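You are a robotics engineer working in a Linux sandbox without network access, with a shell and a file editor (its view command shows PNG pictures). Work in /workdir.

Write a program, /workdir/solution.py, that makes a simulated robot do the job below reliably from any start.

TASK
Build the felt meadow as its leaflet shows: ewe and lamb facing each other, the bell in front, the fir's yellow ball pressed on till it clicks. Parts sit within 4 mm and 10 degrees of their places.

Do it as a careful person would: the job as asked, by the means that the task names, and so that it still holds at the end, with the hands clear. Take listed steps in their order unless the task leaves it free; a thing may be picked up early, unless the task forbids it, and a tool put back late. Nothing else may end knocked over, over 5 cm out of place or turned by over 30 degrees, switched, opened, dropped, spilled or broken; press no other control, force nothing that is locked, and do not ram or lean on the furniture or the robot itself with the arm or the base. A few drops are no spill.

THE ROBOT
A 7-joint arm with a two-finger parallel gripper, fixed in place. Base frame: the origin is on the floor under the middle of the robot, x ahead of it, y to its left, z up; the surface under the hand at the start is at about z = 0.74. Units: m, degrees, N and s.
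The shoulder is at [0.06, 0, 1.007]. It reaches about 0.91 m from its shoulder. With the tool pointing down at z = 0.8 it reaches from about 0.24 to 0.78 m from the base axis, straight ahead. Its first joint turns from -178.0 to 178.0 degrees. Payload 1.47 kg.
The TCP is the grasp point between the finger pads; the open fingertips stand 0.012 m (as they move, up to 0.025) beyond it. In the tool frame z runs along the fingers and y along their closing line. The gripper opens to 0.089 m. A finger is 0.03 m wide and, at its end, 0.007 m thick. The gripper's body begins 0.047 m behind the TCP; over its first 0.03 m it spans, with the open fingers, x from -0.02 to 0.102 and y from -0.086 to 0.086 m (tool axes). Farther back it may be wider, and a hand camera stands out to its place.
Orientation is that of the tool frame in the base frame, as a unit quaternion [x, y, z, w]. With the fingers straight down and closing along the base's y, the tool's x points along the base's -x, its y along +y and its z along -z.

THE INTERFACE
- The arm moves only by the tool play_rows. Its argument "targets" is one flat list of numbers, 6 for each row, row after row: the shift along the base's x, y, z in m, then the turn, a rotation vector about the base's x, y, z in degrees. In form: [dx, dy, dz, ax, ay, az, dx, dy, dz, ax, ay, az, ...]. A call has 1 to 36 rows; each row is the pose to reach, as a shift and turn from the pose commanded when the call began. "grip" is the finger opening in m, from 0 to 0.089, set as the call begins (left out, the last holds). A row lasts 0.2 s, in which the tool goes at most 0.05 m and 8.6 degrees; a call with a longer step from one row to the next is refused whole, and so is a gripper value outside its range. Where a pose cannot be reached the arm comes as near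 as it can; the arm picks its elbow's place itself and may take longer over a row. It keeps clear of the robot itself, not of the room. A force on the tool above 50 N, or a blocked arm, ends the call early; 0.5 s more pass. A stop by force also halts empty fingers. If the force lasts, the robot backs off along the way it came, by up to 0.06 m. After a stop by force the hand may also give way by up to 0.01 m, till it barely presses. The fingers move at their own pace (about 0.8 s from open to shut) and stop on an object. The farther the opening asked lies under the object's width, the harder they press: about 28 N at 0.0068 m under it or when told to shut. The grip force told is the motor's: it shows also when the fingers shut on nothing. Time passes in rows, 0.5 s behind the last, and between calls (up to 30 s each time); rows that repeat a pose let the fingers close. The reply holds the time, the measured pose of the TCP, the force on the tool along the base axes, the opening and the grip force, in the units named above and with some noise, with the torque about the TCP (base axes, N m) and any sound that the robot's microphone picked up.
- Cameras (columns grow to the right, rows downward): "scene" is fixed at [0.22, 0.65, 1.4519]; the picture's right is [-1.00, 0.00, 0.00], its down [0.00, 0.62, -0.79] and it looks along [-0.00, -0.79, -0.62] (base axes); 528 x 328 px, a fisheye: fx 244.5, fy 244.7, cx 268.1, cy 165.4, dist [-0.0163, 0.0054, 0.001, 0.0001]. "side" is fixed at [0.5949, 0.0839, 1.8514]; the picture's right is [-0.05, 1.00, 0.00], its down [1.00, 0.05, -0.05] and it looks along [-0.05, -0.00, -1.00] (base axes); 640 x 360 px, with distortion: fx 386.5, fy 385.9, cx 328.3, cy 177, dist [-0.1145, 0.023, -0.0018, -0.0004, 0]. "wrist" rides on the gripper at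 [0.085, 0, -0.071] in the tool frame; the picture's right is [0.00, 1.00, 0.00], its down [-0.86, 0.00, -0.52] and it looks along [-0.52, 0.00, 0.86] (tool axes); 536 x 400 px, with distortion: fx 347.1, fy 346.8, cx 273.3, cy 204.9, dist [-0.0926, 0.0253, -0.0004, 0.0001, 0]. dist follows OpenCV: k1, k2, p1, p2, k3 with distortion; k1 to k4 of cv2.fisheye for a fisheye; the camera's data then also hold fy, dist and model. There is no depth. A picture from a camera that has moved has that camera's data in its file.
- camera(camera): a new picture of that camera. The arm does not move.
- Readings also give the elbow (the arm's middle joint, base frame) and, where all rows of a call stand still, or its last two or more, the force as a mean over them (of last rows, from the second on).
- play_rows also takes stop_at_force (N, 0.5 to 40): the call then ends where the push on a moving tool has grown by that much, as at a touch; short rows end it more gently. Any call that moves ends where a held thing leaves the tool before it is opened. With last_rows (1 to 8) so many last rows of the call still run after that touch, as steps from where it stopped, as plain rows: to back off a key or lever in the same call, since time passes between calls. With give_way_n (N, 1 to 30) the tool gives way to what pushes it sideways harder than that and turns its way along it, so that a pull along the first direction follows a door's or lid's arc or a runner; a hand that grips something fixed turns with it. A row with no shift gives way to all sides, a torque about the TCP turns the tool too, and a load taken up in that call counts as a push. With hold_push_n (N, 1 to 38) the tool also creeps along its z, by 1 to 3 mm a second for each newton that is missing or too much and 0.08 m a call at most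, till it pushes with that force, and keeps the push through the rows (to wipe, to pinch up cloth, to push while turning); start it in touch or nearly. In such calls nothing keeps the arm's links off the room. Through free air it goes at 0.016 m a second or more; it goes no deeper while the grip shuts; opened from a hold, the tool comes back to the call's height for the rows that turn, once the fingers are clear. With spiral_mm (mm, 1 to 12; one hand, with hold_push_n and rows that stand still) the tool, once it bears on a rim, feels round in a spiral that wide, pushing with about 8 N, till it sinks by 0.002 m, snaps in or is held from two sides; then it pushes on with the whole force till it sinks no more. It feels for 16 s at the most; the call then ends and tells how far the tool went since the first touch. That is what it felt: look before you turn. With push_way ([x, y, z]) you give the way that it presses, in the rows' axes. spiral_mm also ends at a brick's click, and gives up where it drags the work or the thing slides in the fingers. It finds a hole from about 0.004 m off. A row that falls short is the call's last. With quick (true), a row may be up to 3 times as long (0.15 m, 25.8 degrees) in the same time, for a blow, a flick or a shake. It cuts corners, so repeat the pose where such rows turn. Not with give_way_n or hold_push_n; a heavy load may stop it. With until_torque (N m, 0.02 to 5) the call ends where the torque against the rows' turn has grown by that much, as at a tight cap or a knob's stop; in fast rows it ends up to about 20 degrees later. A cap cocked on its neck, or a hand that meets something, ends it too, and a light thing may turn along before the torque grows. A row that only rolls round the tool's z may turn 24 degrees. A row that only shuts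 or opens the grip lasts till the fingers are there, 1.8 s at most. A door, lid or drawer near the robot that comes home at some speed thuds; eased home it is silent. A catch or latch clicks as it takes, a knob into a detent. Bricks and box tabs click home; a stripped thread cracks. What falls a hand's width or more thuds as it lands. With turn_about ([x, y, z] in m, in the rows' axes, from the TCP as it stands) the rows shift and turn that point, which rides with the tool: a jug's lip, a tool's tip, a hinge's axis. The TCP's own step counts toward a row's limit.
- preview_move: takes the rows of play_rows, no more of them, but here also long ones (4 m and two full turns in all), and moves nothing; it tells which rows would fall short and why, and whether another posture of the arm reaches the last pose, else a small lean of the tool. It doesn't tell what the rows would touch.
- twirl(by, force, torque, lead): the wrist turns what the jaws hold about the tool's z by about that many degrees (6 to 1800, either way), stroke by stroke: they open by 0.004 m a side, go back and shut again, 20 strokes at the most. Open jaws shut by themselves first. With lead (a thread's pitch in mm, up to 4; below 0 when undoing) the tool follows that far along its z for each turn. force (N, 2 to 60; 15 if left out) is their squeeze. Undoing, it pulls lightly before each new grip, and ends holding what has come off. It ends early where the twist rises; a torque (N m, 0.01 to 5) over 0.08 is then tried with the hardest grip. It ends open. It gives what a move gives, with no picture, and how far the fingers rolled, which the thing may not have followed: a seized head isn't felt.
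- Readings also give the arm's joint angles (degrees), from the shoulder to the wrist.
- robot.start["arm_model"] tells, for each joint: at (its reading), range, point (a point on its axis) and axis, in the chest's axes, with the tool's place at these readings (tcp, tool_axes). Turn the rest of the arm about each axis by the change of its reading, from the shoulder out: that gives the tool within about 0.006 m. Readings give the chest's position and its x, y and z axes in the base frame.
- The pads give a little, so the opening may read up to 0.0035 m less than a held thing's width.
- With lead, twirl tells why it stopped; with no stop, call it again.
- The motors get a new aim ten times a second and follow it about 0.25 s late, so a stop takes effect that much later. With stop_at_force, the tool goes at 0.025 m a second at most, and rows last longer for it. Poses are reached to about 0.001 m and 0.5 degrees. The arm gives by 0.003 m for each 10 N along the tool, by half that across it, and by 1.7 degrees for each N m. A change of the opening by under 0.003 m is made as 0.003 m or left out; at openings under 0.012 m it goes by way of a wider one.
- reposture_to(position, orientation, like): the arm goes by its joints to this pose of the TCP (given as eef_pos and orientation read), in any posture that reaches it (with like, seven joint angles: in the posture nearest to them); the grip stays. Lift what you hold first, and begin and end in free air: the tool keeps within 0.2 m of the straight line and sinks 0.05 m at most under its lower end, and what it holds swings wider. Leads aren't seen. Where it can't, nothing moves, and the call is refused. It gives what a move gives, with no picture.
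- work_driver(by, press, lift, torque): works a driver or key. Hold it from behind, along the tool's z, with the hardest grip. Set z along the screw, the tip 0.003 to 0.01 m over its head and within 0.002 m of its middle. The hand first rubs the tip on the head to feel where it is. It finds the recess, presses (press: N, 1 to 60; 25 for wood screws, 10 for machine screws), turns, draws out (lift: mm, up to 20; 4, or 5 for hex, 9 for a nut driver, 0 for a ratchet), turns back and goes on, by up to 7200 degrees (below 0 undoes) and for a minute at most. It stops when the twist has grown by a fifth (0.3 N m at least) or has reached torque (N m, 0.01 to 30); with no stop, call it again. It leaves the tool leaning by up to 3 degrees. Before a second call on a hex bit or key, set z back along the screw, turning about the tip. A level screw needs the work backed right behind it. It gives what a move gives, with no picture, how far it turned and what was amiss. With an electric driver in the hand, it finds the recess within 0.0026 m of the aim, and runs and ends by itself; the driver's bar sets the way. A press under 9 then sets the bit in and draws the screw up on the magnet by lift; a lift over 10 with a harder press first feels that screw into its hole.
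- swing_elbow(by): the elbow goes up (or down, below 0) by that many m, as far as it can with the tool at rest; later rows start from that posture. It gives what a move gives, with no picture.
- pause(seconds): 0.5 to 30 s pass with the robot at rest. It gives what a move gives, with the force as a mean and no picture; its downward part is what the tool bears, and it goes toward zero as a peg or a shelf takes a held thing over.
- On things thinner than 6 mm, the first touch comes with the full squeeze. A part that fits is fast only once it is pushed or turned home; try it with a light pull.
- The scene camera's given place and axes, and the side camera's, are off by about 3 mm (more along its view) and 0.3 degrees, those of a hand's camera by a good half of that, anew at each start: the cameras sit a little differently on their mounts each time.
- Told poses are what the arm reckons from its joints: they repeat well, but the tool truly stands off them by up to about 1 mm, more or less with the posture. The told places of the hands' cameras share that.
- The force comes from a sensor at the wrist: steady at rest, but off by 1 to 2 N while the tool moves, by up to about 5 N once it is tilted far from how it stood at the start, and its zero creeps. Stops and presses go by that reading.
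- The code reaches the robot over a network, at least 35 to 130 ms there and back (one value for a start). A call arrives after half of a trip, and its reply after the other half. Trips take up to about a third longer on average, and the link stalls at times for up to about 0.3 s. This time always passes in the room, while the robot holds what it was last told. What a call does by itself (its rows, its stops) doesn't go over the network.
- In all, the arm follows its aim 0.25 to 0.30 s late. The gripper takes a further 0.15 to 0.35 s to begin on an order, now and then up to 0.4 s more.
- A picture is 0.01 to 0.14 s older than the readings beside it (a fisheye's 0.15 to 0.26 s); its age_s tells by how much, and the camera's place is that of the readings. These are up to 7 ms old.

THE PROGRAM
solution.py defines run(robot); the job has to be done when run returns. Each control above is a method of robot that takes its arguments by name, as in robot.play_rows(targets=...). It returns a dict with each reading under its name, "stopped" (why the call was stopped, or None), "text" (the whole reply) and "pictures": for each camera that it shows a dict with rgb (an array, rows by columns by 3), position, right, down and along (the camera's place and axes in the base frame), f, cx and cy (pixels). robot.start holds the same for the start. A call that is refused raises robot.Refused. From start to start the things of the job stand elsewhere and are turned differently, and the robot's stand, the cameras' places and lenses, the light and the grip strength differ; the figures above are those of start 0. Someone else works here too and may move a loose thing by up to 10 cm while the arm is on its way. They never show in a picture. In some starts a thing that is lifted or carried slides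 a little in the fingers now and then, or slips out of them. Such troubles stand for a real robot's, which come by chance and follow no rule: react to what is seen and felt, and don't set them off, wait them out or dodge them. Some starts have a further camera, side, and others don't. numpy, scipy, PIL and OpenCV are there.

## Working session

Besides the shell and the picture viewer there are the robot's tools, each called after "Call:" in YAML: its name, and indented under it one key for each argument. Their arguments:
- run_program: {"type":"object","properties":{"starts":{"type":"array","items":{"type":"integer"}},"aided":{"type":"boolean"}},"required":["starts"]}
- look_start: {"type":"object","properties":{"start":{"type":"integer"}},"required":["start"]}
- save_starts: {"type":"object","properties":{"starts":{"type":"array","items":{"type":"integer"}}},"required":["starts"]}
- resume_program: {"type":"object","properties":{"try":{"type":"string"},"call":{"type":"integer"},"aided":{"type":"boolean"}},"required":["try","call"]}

Start 0 reads:
time: 0.0
eef_pos: [0.4062, 0.1413, 1.0252]
orientation: [0.0, 1.0, 0.0, 0.0]
force: [0.0, 0.0, 0.0]
wrist_torque: [0.0, 0.0, 0.0]
grip_width: 0.0888
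gripper_force: 0.1
joint angles: [71.8, -28.1, -40.8, 126.9, -18.5, 75.9, -140.8]
elbow: [0.0601, -0.1089, 1.284]
chest position: [0.0, -0.0001, 1.0071]
chest axes: [[1.0, 0.0004, 0.0], [-0.0004, 1.0, 0.0], [0.0, 0.0, 1.0]]
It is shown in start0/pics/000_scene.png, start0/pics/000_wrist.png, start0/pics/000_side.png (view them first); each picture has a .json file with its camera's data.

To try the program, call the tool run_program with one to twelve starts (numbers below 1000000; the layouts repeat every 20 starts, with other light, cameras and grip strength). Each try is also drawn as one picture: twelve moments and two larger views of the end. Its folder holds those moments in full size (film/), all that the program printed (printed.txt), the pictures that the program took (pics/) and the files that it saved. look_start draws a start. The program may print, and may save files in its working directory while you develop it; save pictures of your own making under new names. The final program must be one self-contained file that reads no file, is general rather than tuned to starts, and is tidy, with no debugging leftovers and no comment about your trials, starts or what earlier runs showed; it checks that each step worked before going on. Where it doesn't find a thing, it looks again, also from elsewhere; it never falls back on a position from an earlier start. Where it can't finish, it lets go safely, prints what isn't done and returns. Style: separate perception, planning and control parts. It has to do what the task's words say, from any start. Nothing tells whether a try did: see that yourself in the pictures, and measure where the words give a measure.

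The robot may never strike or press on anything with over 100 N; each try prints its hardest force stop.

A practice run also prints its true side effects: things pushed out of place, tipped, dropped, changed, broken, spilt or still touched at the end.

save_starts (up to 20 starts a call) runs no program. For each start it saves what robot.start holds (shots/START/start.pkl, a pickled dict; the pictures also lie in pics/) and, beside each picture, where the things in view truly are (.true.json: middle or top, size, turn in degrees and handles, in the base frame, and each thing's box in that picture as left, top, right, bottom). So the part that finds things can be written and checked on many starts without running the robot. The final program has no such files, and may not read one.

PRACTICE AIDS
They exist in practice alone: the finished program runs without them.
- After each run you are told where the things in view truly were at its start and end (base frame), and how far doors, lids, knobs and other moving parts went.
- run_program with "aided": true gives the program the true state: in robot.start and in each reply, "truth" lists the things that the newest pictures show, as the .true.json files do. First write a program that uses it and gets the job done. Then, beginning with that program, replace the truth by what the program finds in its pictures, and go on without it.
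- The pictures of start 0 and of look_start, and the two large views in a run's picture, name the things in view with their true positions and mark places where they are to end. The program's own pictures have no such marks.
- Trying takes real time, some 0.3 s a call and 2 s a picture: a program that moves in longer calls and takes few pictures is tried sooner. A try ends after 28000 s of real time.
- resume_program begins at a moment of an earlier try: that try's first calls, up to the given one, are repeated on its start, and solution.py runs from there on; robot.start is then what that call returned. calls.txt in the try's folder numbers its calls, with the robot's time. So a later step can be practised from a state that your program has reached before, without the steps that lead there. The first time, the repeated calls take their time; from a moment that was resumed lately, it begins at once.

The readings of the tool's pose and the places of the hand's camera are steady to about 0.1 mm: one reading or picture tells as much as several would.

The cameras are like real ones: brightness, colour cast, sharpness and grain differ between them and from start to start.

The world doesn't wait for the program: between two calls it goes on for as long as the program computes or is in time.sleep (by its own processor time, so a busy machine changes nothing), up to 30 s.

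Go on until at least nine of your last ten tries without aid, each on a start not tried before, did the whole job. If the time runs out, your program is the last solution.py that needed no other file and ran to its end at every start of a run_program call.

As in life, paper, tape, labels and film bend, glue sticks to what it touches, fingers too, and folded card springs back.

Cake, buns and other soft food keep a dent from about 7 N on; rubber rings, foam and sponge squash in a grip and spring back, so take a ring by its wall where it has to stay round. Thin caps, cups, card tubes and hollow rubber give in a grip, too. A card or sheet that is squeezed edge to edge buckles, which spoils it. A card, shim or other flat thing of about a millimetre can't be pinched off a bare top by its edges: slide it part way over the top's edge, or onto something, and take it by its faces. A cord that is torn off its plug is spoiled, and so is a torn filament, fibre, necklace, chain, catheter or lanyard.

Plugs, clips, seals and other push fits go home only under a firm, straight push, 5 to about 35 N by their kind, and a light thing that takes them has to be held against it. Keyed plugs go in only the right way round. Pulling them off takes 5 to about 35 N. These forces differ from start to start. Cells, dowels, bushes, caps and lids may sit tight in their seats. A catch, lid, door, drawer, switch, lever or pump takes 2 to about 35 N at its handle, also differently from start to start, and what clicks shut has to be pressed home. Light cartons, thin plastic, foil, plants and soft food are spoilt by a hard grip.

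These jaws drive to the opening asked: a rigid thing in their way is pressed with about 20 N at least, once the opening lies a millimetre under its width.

```bash
cd /workdir; ls -laR . | head -50; cat start0/pics/*.json; nproc; free -g; python3 -V; pip list 2>/dev/null | head -80
```

```text
.:
total 16
drwxr-xr-x  4 agent agent 4096 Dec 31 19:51 .
drwxr-xr-x 22 root  root  4096 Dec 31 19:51 ..
drwxr-xr-x  2 agent agent 4096 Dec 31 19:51 pics
drwxr-xr-x  3 agent agent 4096 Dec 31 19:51 start0

./pics:
total 8
drwxr-xr-x 2 agent agent 4096 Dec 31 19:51 .
drwxr-xr-x 4 agent agent 4096 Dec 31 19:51 ..

./start0:
total 12
drwxr-xr-x 3 agent agent 4096 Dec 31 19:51 .
drwxr-xr-x 4 agent agent 4096 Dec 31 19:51 ..
drwxr-xr-x 2 agent agent 4096 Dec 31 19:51 pics

./start0/pics:
total 924
drwxr-xr-x 2 agent agent   4096 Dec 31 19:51 .
drwxr-xr-x 3 agent agent   4096 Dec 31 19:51 ..
-rw-r--r-- 1 agent agent    266 Jan  1  1970 000_scene.json
-rw-r--r-- 1 agent agent 263919 Jan  1  1970 000_scene.png
-rw-r--r-- 1 agent agent    276 Jan  1  1970 000_side.json
-rw-r--r-- 1 agent agent 358429 Jan  1  1970 000_side.png
-rw-r--r-- 1 agent agent    276 Jan  1  1970 000_wrist.json
-rw-r--r-- 1 agent agent 297637 Jan  1  1970 000_wrist.png
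{"position": [0.22, 0.65, 1.4519], "right": [-1.0, 0.0044, 0.0], "down": [0.0027, 0.6187, -0.7856], "along": [-0.0035, -0.7856, -0.6187], "f": 244.5, "cx": 268.1, "cy": 165.4, "fy": 244.7, "dist": [-0.0163, 0.0054, 0.001, 0.0001], "model": "fisheye", "age_s": 0.204}{"position": [0.5949, 0.0839, 1.8514], "right": [-0.0455, 0.999, 0.0], "down": [0.9977, 0.0454, -0.0503], "along": [-0.0503, -0.0023, -0.9987], "f": 386.5, "cx": 328.3, "cy": 177.0, "fy": 385.9, "dist": [-0.1145, 0.023, -0.0018, -0.0004, 0], "model": "radial", "age_s": 0.032}{"position": [0.3204, 0.1405, 1.0953], "right": [0.0013, 1.0, -0.0011], "down": [0.8559, -0.0005, 0.5172], "along": [0.5172, -0.0016, -0.8559], "f": 347.1, "cx": 273.3, "cy": 204.9, "fy": 346.8, "dist": [-0.0926, 0.0253, -0.0004, 0.0001, 0], "model": "radial", "age_s": 0.045}2
               total        used        free      shared  buff/cache   available
Mem:               3           0           3           0           0           3
Swap:              0           0           0
Python 3.13.15
```

View /workdir/start0/pics/000_scene.png

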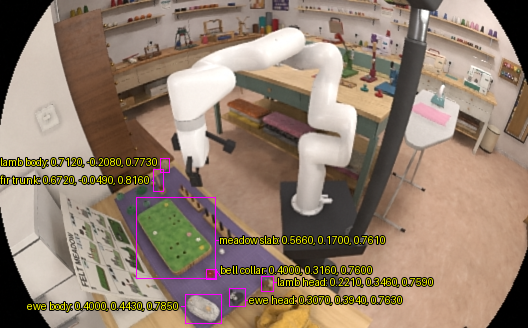

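View /workdir/start0/pics/000_wrist.png

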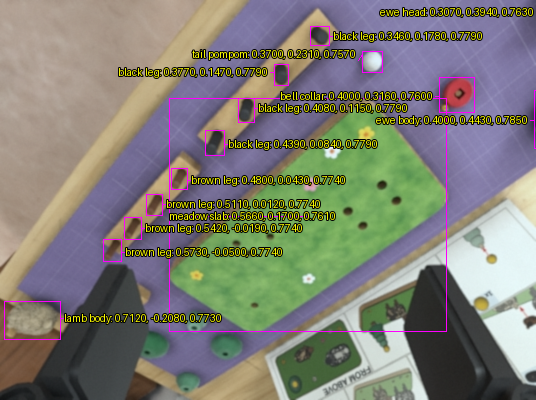

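View /workdir/start0/pics/000_side.png

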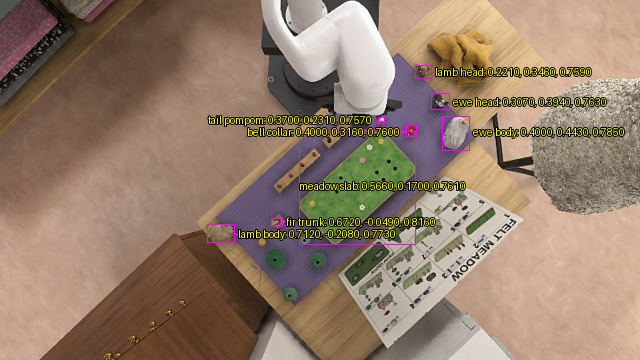

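Call:
save_starts:
  starts: [0,1,2,3,4,5,6,7,8,9,10,11,12,13,14,15,16,17,18,19]

```text
shots/0: start.pkl, pics/000_scene.true.json, pics/000_wrist.true.json, pics/000_side.true.json
shots/1: start.pkl, pics/000_scene.true.json, pics/000_wrist.true.json, pics/000_side.true.json
shots/2: start.pkl, pics/000_scene.true.json, pics/000_wrist.true.json, pics/000_side.true.json
shots/3: start.pkl, pics/000_scene.true.json, pics/000_wrist.true.json, pics/000_side.true.json
shots/4: start.pkl, pics/000_scene.true.json, pics/000_wrist.true.json, pics/000_side.true.json
shots/5: start.pkl, pics/000_scene.true.json, pics/000_wrist.true.json, pics/000_side.true.json
shots/6: start.pkl, pics/000_scene.true.json, pics/000_wrist.true.json, pics/000_side.true.json
shots/7: start.pkl, pics/000_scene.true.json, pics/000_wrist.true.json, pics/000_side.true.json
shots/8: start.pkl, pics/000_scene.true.json, pics/000_wrist.true.json, pics/000_side.true.json
shots/9: start.pkl, pics/000_scene.true.json, pics/000_wrist.true.json, pics/000_side.true.json
shots/10: start.pkl, pics/000_scene.true.json, pics/000_wrist.true.json, pics/000_side.true.json
shots/11: start.pkl, pics/000_scene.true.json, pics/000_wrist.true.json, pics/000_side.true.json
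shots/12: start.pkl, pics/000_scene.true.json, pics/000_wrist.true.json, pics/000_side.true.json
shots/13: start.pkl, pics/000_scene.true.json, pics/000_wrist.true.json, pics/000_side.true.json
shots/14: start.pkl, pics/000_scene.true.json, pics/000_wrist.true.json, pics/000_side.true.json
shots/15: start.pkl, pics/000_scene.true.json, pics/000_wrist.true.json, pics/000_side.true.json
shots/16: start.pkl, pics/000_scene.true.json, pics/000_wrist.true.json, pics/000_side.true.json
shots/17: start.pkl, pics/000_scene.true.json, pics/000_wrist.true.json, pics/000_side.true.json
shots/18: start.pkl, pics/000_scene.true.json, pics/000_wrist.true.json, pics/000_side.true.json
shots/19: start.pkl, pics/000_scene.true.json, pics/000_wrist.true.json, pics/000_side.true.json
```

```bash
cd /workdir; ls -R shots | head -40; python3 -c "
import numpy, scipy, cv2, PIL; print(numpy.__version__, scipy.__version__, cv2.__version__, PIL.__version__)
try:
    import matplotlib; print(matplotlib.__version__)
except Exception as e: print(e)
"; which gcc g++ cc
```

```text
shots:
0
1
10
11
12
13
14
15
16
17
18
19
2
3
4
5
6
7
8
9

shots/0:
pics
start.pkl

shots/0/pics:
000_scene.json
000_scene.png
000_scene.true.json
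000_side.json
000_side.png
000_side.true.json
000_wrist.json
000_wrist.png
000_wrist.true.json

shots/1:
pics
start.pkl
2.3.5 1.16.1 4.12.0 12.3.0
No module named 'matplotlib'which: no gcc in (/usr/local/sbin:/usr/local/bin:/usr/sbin:/usr/bin:/sbin:/bin)
which: no g++ in (/usr/local/sbin:/usr/local/bin:/usr/sbin:/usr/bin:/sbin:/bin)
which: no cc in (/usr/local/sbin:/usr/local/bin:/usr/sbin:/usr/bin:/sbin:/bin)
```

```bash
cd /workdir; for c in scene side wrist; do echo $c; cat shots/0/pics/000_$c.true.json; echo; done; python3 -c "
import pickle
d=pickle.load(open('shots/0/start.pkl','rb'))
for k,v in d.items():
    if k=='pictures':
        for c,p in v.items():
            print(c,{a:(b if a!='rgb' else b.shape) for a,b in p.items()})
    else: print(k,':',v)
"
```

```text
scene
{"time_s": 0.0, "things": [{"name": "meadow slab", "centre": [0.566, 0.17, 0.761], "size": [0.314, 0.154, 0.024], "yaw": -45.0, "tilt": 0, "foot_top_z": [0.749, 0.773], "box": [136, 197, 215, 278]}, {"name": "black leg", "centre": [0.346, 0.178, 0.779], "size": [0.011, 0.011, 0.052], "yaw": -45.0, "tilt": 0, "foot_top_z": [0.753, 0.805]}, {"name": "black leg", "centre": [0.377, 0.147, 0.779], "size": [0.011, 0.011, 0.052], "yaw": -45.0, "tilt": 0, "foot_top_z": [0.753, 0.805]}, {"name": "black leg", "centre": [0.408, 0.115, 0.779], "size": [0.011, 0.011, 0.052], "yaw": -45.0, "tilt": 0, "foot_top_z": [0.753, 0.805]}, {"name": "black leg", "centre": [0.439, 0.084, 0.779], "size": [0.011, 0.011, 0.052], "yaw": -45.0, "tilt": 0, "foot_top_z": [0.753, 0.805]}, {"name": "ewe body", "centre": [0.4, 0.443, 0.785], "size": [0.09, 0.053, 0.072], "yaw": 157.0, "tilt": 0, "foot_top_z": [0.749, 0.821], "box": [185, 294, 221, 323]}, {"name": "ewe head", "centre": [0.307, 0.394, 0.763], "size": [0.044, 0.055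, 0.028], "yaw": -164.0, "tilt": 0, "foot_top_z": [0.749, 0.777], "box": [229, 288, 245, 306]}, {"name": "bell collar", "centre": [0.4, 0.316, 0.76], "size": [0.033, 0.024, 0.008], "yaw": -35.0, "tilt": 0, "foot_top_z": [0.756, 0.764], "box": [206, 269, 216, 279]}, {"name": "tail pompom", "centre": [0.37, 0.231, 0.757], "size": [0.018, 0.018, 0.015], "yaw": -113.0, "tilt": 0, "foot_top_z": [0.749, 0.764]}, {"name": "brown leg", "centre": [0.48, 0.043, 0.774], "size": [0.009, 0.009, 0.042], "yaw": -45.0, "tilt": 0, "foot_top_z": [0.753, 0.795]}, {"name": "brown leg", "centre": [0.511, 0.012, 0.774], "size": [0.009, 0.009, 0.042], "yaw": -45.0, "tilt": 0, "foot_top_z": [0.753, 0.795]}, {"name": "brown leg", "centre": [0.542, -0.019, 0.774], "size": [0.009, 0.009, 0.042], "yaw": -45.0, "tilt": 0, "foot_top_z": [0.753, 0.795]}, {"name": "brown leg", "centre": [0.573, -0.05, 0.774], "size": [0.009, 0.009, 0.042], "yaw": -45.0, "tilt": 0, "foot_top_z": [0.753, 0.795]}, {"name": "lamb body", "centre": [0.712, -0.208, 0.773], "size": [0.075, 0.04, 0.052], "yaw": -79.0, "tilt": 13, "foot_top_z": [0.738, 0.807], "box": [160, 158, 169, 172]}, {"name": "lamb head", "centre": [0.221, 0.346, 0.759], "size": [0.038, 0.051, 0.024], "yaw": 1.0, "tilt": 24, "foot_top_z": [0.735, 0.782], "box": [261, 276, 273, 291]}, {"name": "fir trunk", "centre": [0.672, -0.049, 0.816], "size": [0.018, 0.018, 0.127], "yaw": -45.0, "tilt": 0, "foot_top_z": [0.753, 0.88], "box": [153, 169, 163, 191]}]}
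side
{"time_s": 0.0, "things": [{"name": "meadow slab", "centre": [0.566, 0.17, 0.761], "size": [0.314, 0.154, 0.024], "yaw": -45.0, "tilt": 0, "foot_top_z": [0.749, 0.773], "box": [299, 131, 415, 244]}, {"name": "black leg", "centre": [0.346, 0.178, 0.779], "size": [0.011, 0.011, 0.052], "yaw": -45.0, "tilt": 0, "foot_top_z": [0.753, 0.805]}, {"name": "black leg", "centre": [0.377, 0.147, 0.779], "size": [0.011, 0.011, 0.052], "yaw": -45.0, "tilt": 0, "foot_top_z": [0.753, 0.805]}, {"name": "black leg", "centre": [0.408, 0.115, 0.779], "size": [0.011, 0.011, 0.052], "yaw": -45.0, "tilt": 0, "foot_top_z": [0.753, 0.805]}, {"name": "black leg", "centre": [0.439, 0.084, 0.779], "size": [0.011, 0.011, 0.052], "yaw": -45.0, "tilt": 0, "foot_top_z": [0.753, 0.805]}, {"name": "ewe body", "centre": [0.4, 0.443, 0.785], "size": [0.09, 0.053, 0.072], "yaw": 157.0, "tilt": 0, "foot_top_z": [0.749, 0.821], "box": [442, 116, 469, 150]}, {"name": "ewe head", "centre": [0.307, 0.394, 0.763], "size": [0.044, 0.055, 0.028], "yaw": -164.0, "tilt": 0, "foot_top_z": [0.749, 0.777], "box": [431, 93, 449, 109]}, {"name": "bell collar", "centre": [0.4, 0.316, 0.76], "size": [0.033, 0.024, 0.008], "yaw": -35.0, "tilt": 0, "foot_top_z": [0.756, 0.764], "box": [406, 125, 416, 136]}, {"name": "tail pompom", "centre": [0.37, 0.231, 0.757], "size": [0.018, 0.018, 0.015], "yaw": -113.0, "tilt": 0, "foot_top_z": [0.749, 0.764], "box": [378, 117, 384, 123]}, {"name": "brown leg", "centre": [0.48, 0.043, 0.774], "size": [0.009, 0.009, 0.042], "yaw": -45.0, "tilt": 0, "foot_top_z": [0.753, 0.795]}, {"name": "brown leg", "centre": [0.511, 0.012, 0.774], "size": [0.009, 0.009, 0.042], "yaw": -45.0, "tilt": 0, "foot_top_z": [0.753, 0.795]}, {"name": "brown leg", "centre": [0.542, -0.019, 0.774], "size": [0.009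, 0.009, 0.042], "yaw": -45.0, "tilt": 0, "foot_top_z": [0.753, 0.795]}, {"name": "brown leg", "centre": [0.573, -0.05, 0.774], "size": [0.009, 0.009, 0.042], "yaw": -45.0, "tilt": 0, "foot_top_z": [0.753, 0.795]}, {"name": "lamb body", "centre": [0.712, -0.208, 0.773], "size": [0.075, 0.04, 0.052], "yaw": -79.0, "tilt": 13, "foot_top_z": [0.738, 0.807], "box": [207, 224, 234, 242]}, {"name": "lamb head", "centre": [0.221, 0.346, 0.759], "size": [0.038, 0.051, 0.024], "yaw": 1.0, "tilt": 24, "foot_top_z": [0.735, 0.782], "box": [415, 65, 431, 78]}, {"name": "fir trunk", "centre": [0.672, -0.049, 0.816], "size": [0.018, 0.018, 0.127], "yaw": -45.0, "tilt": 0, "foot_top_z": [0.753, 0.88], "box": [271, 218, 282, 226]}]}
wrist
{"time_s": 0.0, "things": [{"name": "meadow slab", "centre": [0.566, 0.17, 0.761], "size": [0.314, 0.154, 0.024], "yaw": -45.0, "tilt": 0, "foot_top_z": [0.749, 0.773], "box": [169, 98, 446, 331]}, {"name": "black leg", "centre": [0.346, 0.178, 0.779], "size": [0.011, 0.011, 0.052], "yaw": -45.0, "tilt": 0, "foot_top_z": [0.753, 0.805], "box": [310, 26, 329, 45]}, {"name": "black leg", "centre": [0.377, 0.147, 0.779], "size": [0.011, 0.011, 0.052], "yaw": -45.0, "tilt": 0, "foot_top_z": [0.753, 0.805], "box": [274, 64, 288, 85]}, {"name": "black leg", "centre": [0.408, 0.115, 0.779], "size": [0.011, 0.011, 0.052], "yaw": -45.0, "tilt": 0, "foot_top_z": [0.753, 0.805], "box": [238, 98, 254, 122]}, {"name": "black leg", "centre": [0.439, 0.084, 0.779], "size": [0.011, 0.011, 0.052], "yaw": -45.0, "tilt": 0, "foot_top_z": [0.753, 0.805], "box": [205, 130, 224, 155]}, {"name": "ewe body", "centre": [0.4, 0.443, 0.785], "size": [0.09, 0.053, 0.072], "yaw": 157.0, "tilt": 0, "foot_top_z": [0.749, 0.821], "box": [534, 90, 556, 148]}, {"name": "ewe head", "centre":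 [0.307, 0.394, 0.763], "size": [0.044, 0.055, 0.028], "yaw": -164.0, "tilt": 0, "foot_top_z": [0.749, 0.777], "box": [539, -1, 552, 21]}, {"name": "bell collar", "centre": [0.4, 0.316, 0.76], "size": [0.033, 0.024, 0.008], "yaw": -35.0, "tilt": 0, "foot_top_z": [0.756, 0.764], "box": [439, 77, 474, 112]}, {"name": "tail pompom", "centre": [0.37, 0.231, 0.757], "size": [0.018, 0.018, 0.015], "yaw": -113.0, "tilt": 0, "foot_top_z": [0.749, 0.764], "box": [362, 51, 382, 72]}, {"name": "brown leg", "centre": [0.48, 0.043, 0.774], "size": [0.009, 0.009, 0.042], "yaw": -45.0, "tilt": 0, "foot_top_z": [0.753, 0.795], "box": [171, 168, 187, 189]}, {"name": "brown leg", "centre": [0.511, 0.012, 0.774], "size": [0.009, 0.009, 0.042], "yaw": -45.0, "tilt": 0, "foot_top_z": [0.753, 0.795], "box": [146, 194, 162, 215]}, {"name": "brown leg", "centre": [0.542, -0.019, 0.774], "size": [0.009, 0.009, 0.042], "yaw": -45.0, "tilt": 0, "foot_top_z": [0.753, 0.795], "box": [124, 217, 141, 239]}, {"name": "brown leg", "centre": [0.573, -0.05, 0.774], "size": [0.009, 0.009, 0.042], "yaw": -45.0, "tilt": 0, "foot_top_z": [0.753, 0.795], "box": [103, 239, 121, 261]}, {"name": "lamb body", "centre": [0.712, -0.208, 0.773], "size": [0.075, 0.04, 0.052], "yaw": -79.0, "tilt": 13, "foot_top_z": [0.738, 0.807], "box": [4, 301, 60, 339]}, {"name": "lamb head", "centre": [0.221, 0.346, 0.759], "size": [0.038, 0.051, 0.024], "yaw": 1.0, "tilt": 24, "foot_top_z": [0.735, 0.782]}, {"name": "fir trunk", "centre": [0.672, -0.049, 0.816], "size": [0.018, 0.018, 0.127], "yaw": -45.0, "tilt": 0, "foot_top_z": [0.753, 0.88]}]}
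stopped : None
text : time: 0.0
eef_pos: [0.4062, 0.1413, 1.0252]
orientation: [0.0, 1.0, 0.0, 0.0]
force: [0.0, 0.0, 0.0]
wrist_torque: [0.0, 0.0, 0.0]
grip_width: 0.0888
gripper_force: 0.1
joint angles: [71.8, -28.1, -40.8, 126.9, -18.5, 75.9, -140.8]
elbow: [0.0601, -0.1089, 1.284]
chest position: [0.0, -0.0001, 1.0071]
chest axes: [[1.0, 0.0004, 0.0], [-0.0004, 1.0, 0.0], [0.0, 0.0, 1.0]]
time : 0.0
eef_pos : [0.4062, 0.1413, 1.0252]
orientation : [0.0, 1.0, 0.0, 0.0]
force : [0.0, 0.0, 0.0]
wrist_torque : [0.0, 0.0, 0.0]
grip_width : 0.0888
gripper_force : 0.1
joint angles : [71.8, -28.1, -40.8, 126.9, -18.5, 75.9, -140.8]
elbow : [0.0601, -0.1089, 1.284]
chest position : [0.0, -0.0001, 1.0071]
chest axes : [[1.0, 0.0004, 0.0], [-0.0004, 1.0, 0.0], [0.0, 0.0, 1.0]]
scene {'position': array([0.22  , 0.65  , 1.4519]), 'right': array([-1.    ,  0.0044,  0.    ]), 'down': array([ 0.0027,  0.6187, -0.7856]), 'along': array([-0.0035, -0.7856, -0.6187]), 'f': 244.5, 'cx': 268.1, 'cy': 165.4, 'fy': 244.7, 'dist': array([-0.0163,  0.0054,  0.001 ,  0.0001]), 'model': 'fisheye', 'age_s': 0.204, 'rgb': (328, 528, 3)}
wrist {'position': array([0.3204, 0.1405, 1.0953]), 'right': array([ 0.0013,  1.    , -0.0011]), 'down': array([ 8.559e-01, -5.000e-04,  5.172e-01]), 'along': array([ 0.5172, -0.0016, -0.8559]), 'f': 347.1, 'cx': 273.3, 'cy': 204.9, 'fy': 346.8, 'dist': array([-0.0926,  0.0253, -0.0004,  0.0001,  0.    ]), 'model': 'radial', 'age_s': 0.045, 'rgb': (400, 536, 3)}
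side {'position': array([0.5949, 0.0839, 1.8514]), 'right': array([-0.0455,  0.999 ,  0.    ]), 'down': array([ 0.9977,  0.0454, -0.0503]), 'along': array([-0.0503, -0.0023, -0.9987]), 'f': 386.5, 'cx': 328.3, 'cy': 177.0, 'fy': 385.9, 'dist': array([-0.1145,  0.023 , -0.0018, -0.0004,  0.    ]), 'model': 'radial', 'age_s': 0.032, 'rgb': (360, 640, 3)}
arm_model : {'at': [71.79, -28.12, -40.84, 126.86, -18.54, 75.91, -140.83], 'range': [[-175.0, 175.0], [-116.0, 118.0], [-175.0, 175.0], [-3.0, 181.0], [-175.0, 175.0], [-95.0, 178.0], [-175.0, 175.0]], 'point': [[0.06, 0.0, 0.0], [0.06, 0.0, 0.0], [0.0168, -0.1312, 0.2584], [0.0604, -0.1086, 0.2771], [0.3475, 0.0932, 0.2649], [0.3475, 0.0932, 0.2649], [0.4064, 0.1412, 0.1679]], 'axis': [[0.0, 0.0, 1.0], [-0.9499, 0.3125, 0.0], [-0.1473, -0.4477, 0.882], [-0.5384, 0.7843, 0.3082], [0.7522, 0.6121, -0.2438], [-0.6312, 0.7756, -0.0002], [-0.0002, -0.0004, -1.0]], 'slides': [False, False, False, False, False, False, False], 'tcp': [0.4064, 0.1411, 0.0181], 'tool_axes': [[-1.0, 0.0005, 0.0002], [0.0005, 1.0, -0.0004], [-0.0002, -0.0004, -1.0]]}
```

```bash
cd /workdir; mkdir -p tmp; cat > tmp/m.py <<'E'
import pickle, numpy as np, cv2
def load(i): return pickle.load(open(f'shots/{i}/start.pkl','rb'))
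for cam,name in (('side','side'),('wrist','wrist'),('scene','scene')):
    ims=[]
    for i in range(20):
        d=load(i)
        p=d['pictures'].get(cam)
        im=np.zeros((300,400,3),np.uint8) if p is None else cv2.resize(p['rgb'],(400,300),interpolation=cv2.INTER_AREA)
        im=im.copy(); cv2.putText(im,str(i),(5,25),0,0.9,(255,255,0),2)
        ims.append(im)
    M=np.vstack([np.hstack(ims[r*5:r*5+5]) for r in range(4)])
    cv2.imwrite(f'tmp/all_{name}.png',M[...,::-1])
d=load(0)
for c in d['pictures']:
    cv2.imwrite(f'tmp/s0_{c}.png',cv2.resize(d['pictures'][c]['rgb'],None,fx=3,fy=3,interpolation=cv2.INTER_CUBIC)[...,::-1])
for i in range(20):
    d=load(i); print(i,d['eef_pos'],d['orientation'],list(d['pictures']),[p['rgb'].shape for p in d['pictures'].values()], d['chest position'])
E
python3 tmp/m.py
```

```text
0 [0.4062, 0.1413, 1.0252] [0.0, 1.0, 0.0, 0.0] ['scene', 'wrist', 'side'] [(328, 528, 3), (400, 536, 3), (360, 640, 3)] [0.0, -0.0001, 1.0071]
1 [0.4261, -0.261, 1.0262] [-0.001, 1.0, 0.0, 0.0] ['scene', 'wrist', 'side'] [(328, 528, 3), (400, 536, 3), (360, 640, 3)] [0.0, -0.0, 1.007]
2 [0.4501, 0.0008, 1.0696] [0.001, 1.0, 0.0, 0.001] ['scene', 'wrist', 'side'] [(328, 528, 3), (400, 536, 3), (360, 640, 3)] [0.0001, -0.0, 1.0069]
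3 [0.1617, 0.4935, 1.0441] [0.0, 1.0, 0.0, 0.0] ['scene', 'wrist', 'side'] [(328, 528, 3), (400, 536, 3), (360, 640, 3)] [0.0001, 0.0001, 1.0069]
4 [0.2658, 0.4029, 1.1003] [0.0, 1.0, 0.0, 0.0] ['scene', 'wrist', 'side'] [(328, 528, 3), (400, 536, 3), (360, 640, 3)] [-0.0002, -0.0001, 1.0069]
5 [0.4092, 0.2077, 1.0219] [0.0, 1.0, 0.0, 0.0] ['scene', 'wrist', 'side'] [(328, 528, 3), (400, 536, 3), (360, 640, 3)] [-0.0, -0.0, 1.007]
6 [0.3297, 0.416, 1.0703] [-0.001, 1.0, 0.001, 0.0] ['scene', 'wrist', 'side'] [(328, 528, 3), (400, 536, 3), (360, 640, 3)] [-0.0001, 0.0001, 1.0071]
7 [0.4361, 0.3084, 1.0341] [0.0, 1.0, 0.0, 0.0] ['scene', 'wrist', 'side'] [(328, 528, 3), (400, 536, 3), (360, 640, 3)] [0.0001, 0.0002, 1.007]
8 [0.4582, 0.0623, 1.0229] [-0.001, 1.0, -0.002, 0.0] ['scene', 'wrist', 'side'] [(328, 528, 3), (400, 536, 3), (360, 640, 3)] [0.0001, 0.0002, 1.0069]
9 [0.4581, -0.2564, 1.0597] [0.001, 1.0, 0.001, -0.001] ['scene', 'wrist', 'side'] [(328, 528, 3), (400, 536, 3), (360, 640, 3)] [0.0, -0.0, 1.0071]
10 [0.4025, 0.251, 1.0429] [-0.001, 1.0, 0.001, 0.0] ['scene', 'wrist', 'side'] [(328, 528, 3), (400, 536, 3), (360, 640, 3)] [0.0001, 0.0, 1.007]
11 [0.177, 0.3501, 1.0806] [-0.001, 1.0, 0.0, 0.0] ['scene', 'wrist', 'side'] [(328, 528, 3), (400, 536, 3), (360, 640, 3)] [-0.0, 0.0002, 1.0071]
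12 [0.4246, -0.1843, 1.0308] [0.0, 1.0, 0.0, 0.0] ['scene', 'wrist', 'side'] [(328, 528, 3), (400, 536, 3), (360, 640, 3)] [0.0001, 0.0002, 1.007]
13 [0.5159, 0.0172, 1.0379] [-0.001, 1.0, -0.001, 0.0] ['scene', 'wrist', 'side'] [(328, 528, 3), (400, 536, 3), (360, 640, 3)] [-0.0001, 0.0001, 1.007]
14 [0.3825, 0.0834, 1.0666] [-0.001, 1.0, 0.0, 0.0] ['scene', 'wrist', 'side'] [(328, 528, 3), (400, 536, 3), (360, 640, 3)] [0.0001, 0.0001, 1.007]
15 [0.366, 0.389, 1.0842] [0.0, 1.0, 0.0, 0.0] ['scene', 'wrist', 'side'] [(328, 528, 3), (400, 536, 3), (360, 640, 3)] [-0.0, 0.0, 1.0069]
16 [0.4367, -0.1528, 1.0065] [0.0, 1.0, 0.0, 0.0] ['scene', 'wrist', 'side'] [(328, 528, 3), (400, 536, 3), (360, 640, 3)] [0.0001, -0.0001, 1.0071]
17 [0.2091, 0.3672, 1.0785] [-0.001, 1.0, 0.0, 0.0] ['scene', 'wrist', 'side'] [(328, 528, 3), (400, 536, 3), (360, 640, 3)] [-0.0, 0.0001, 1.0071]
18 [0.3937, 0.2655, 1.0799] [-0.001, 1.0, 0.0, 0.0] ['scene', 'wrist', 'side'] [(328, 528, 3), (400, 536, 3), (360, 640, 3)] [0.0, -0.0001, 1.0069]
19 [0.4579, -0.2749, 1.0208] [-0.001, 1.0, 0.0, 0.001] ['scene', 'wrist', 'side'] [(328, 528, 3), (400, 536, 3), (360, 640, 3)] [0.0001, -0.0001, 1.007]
```

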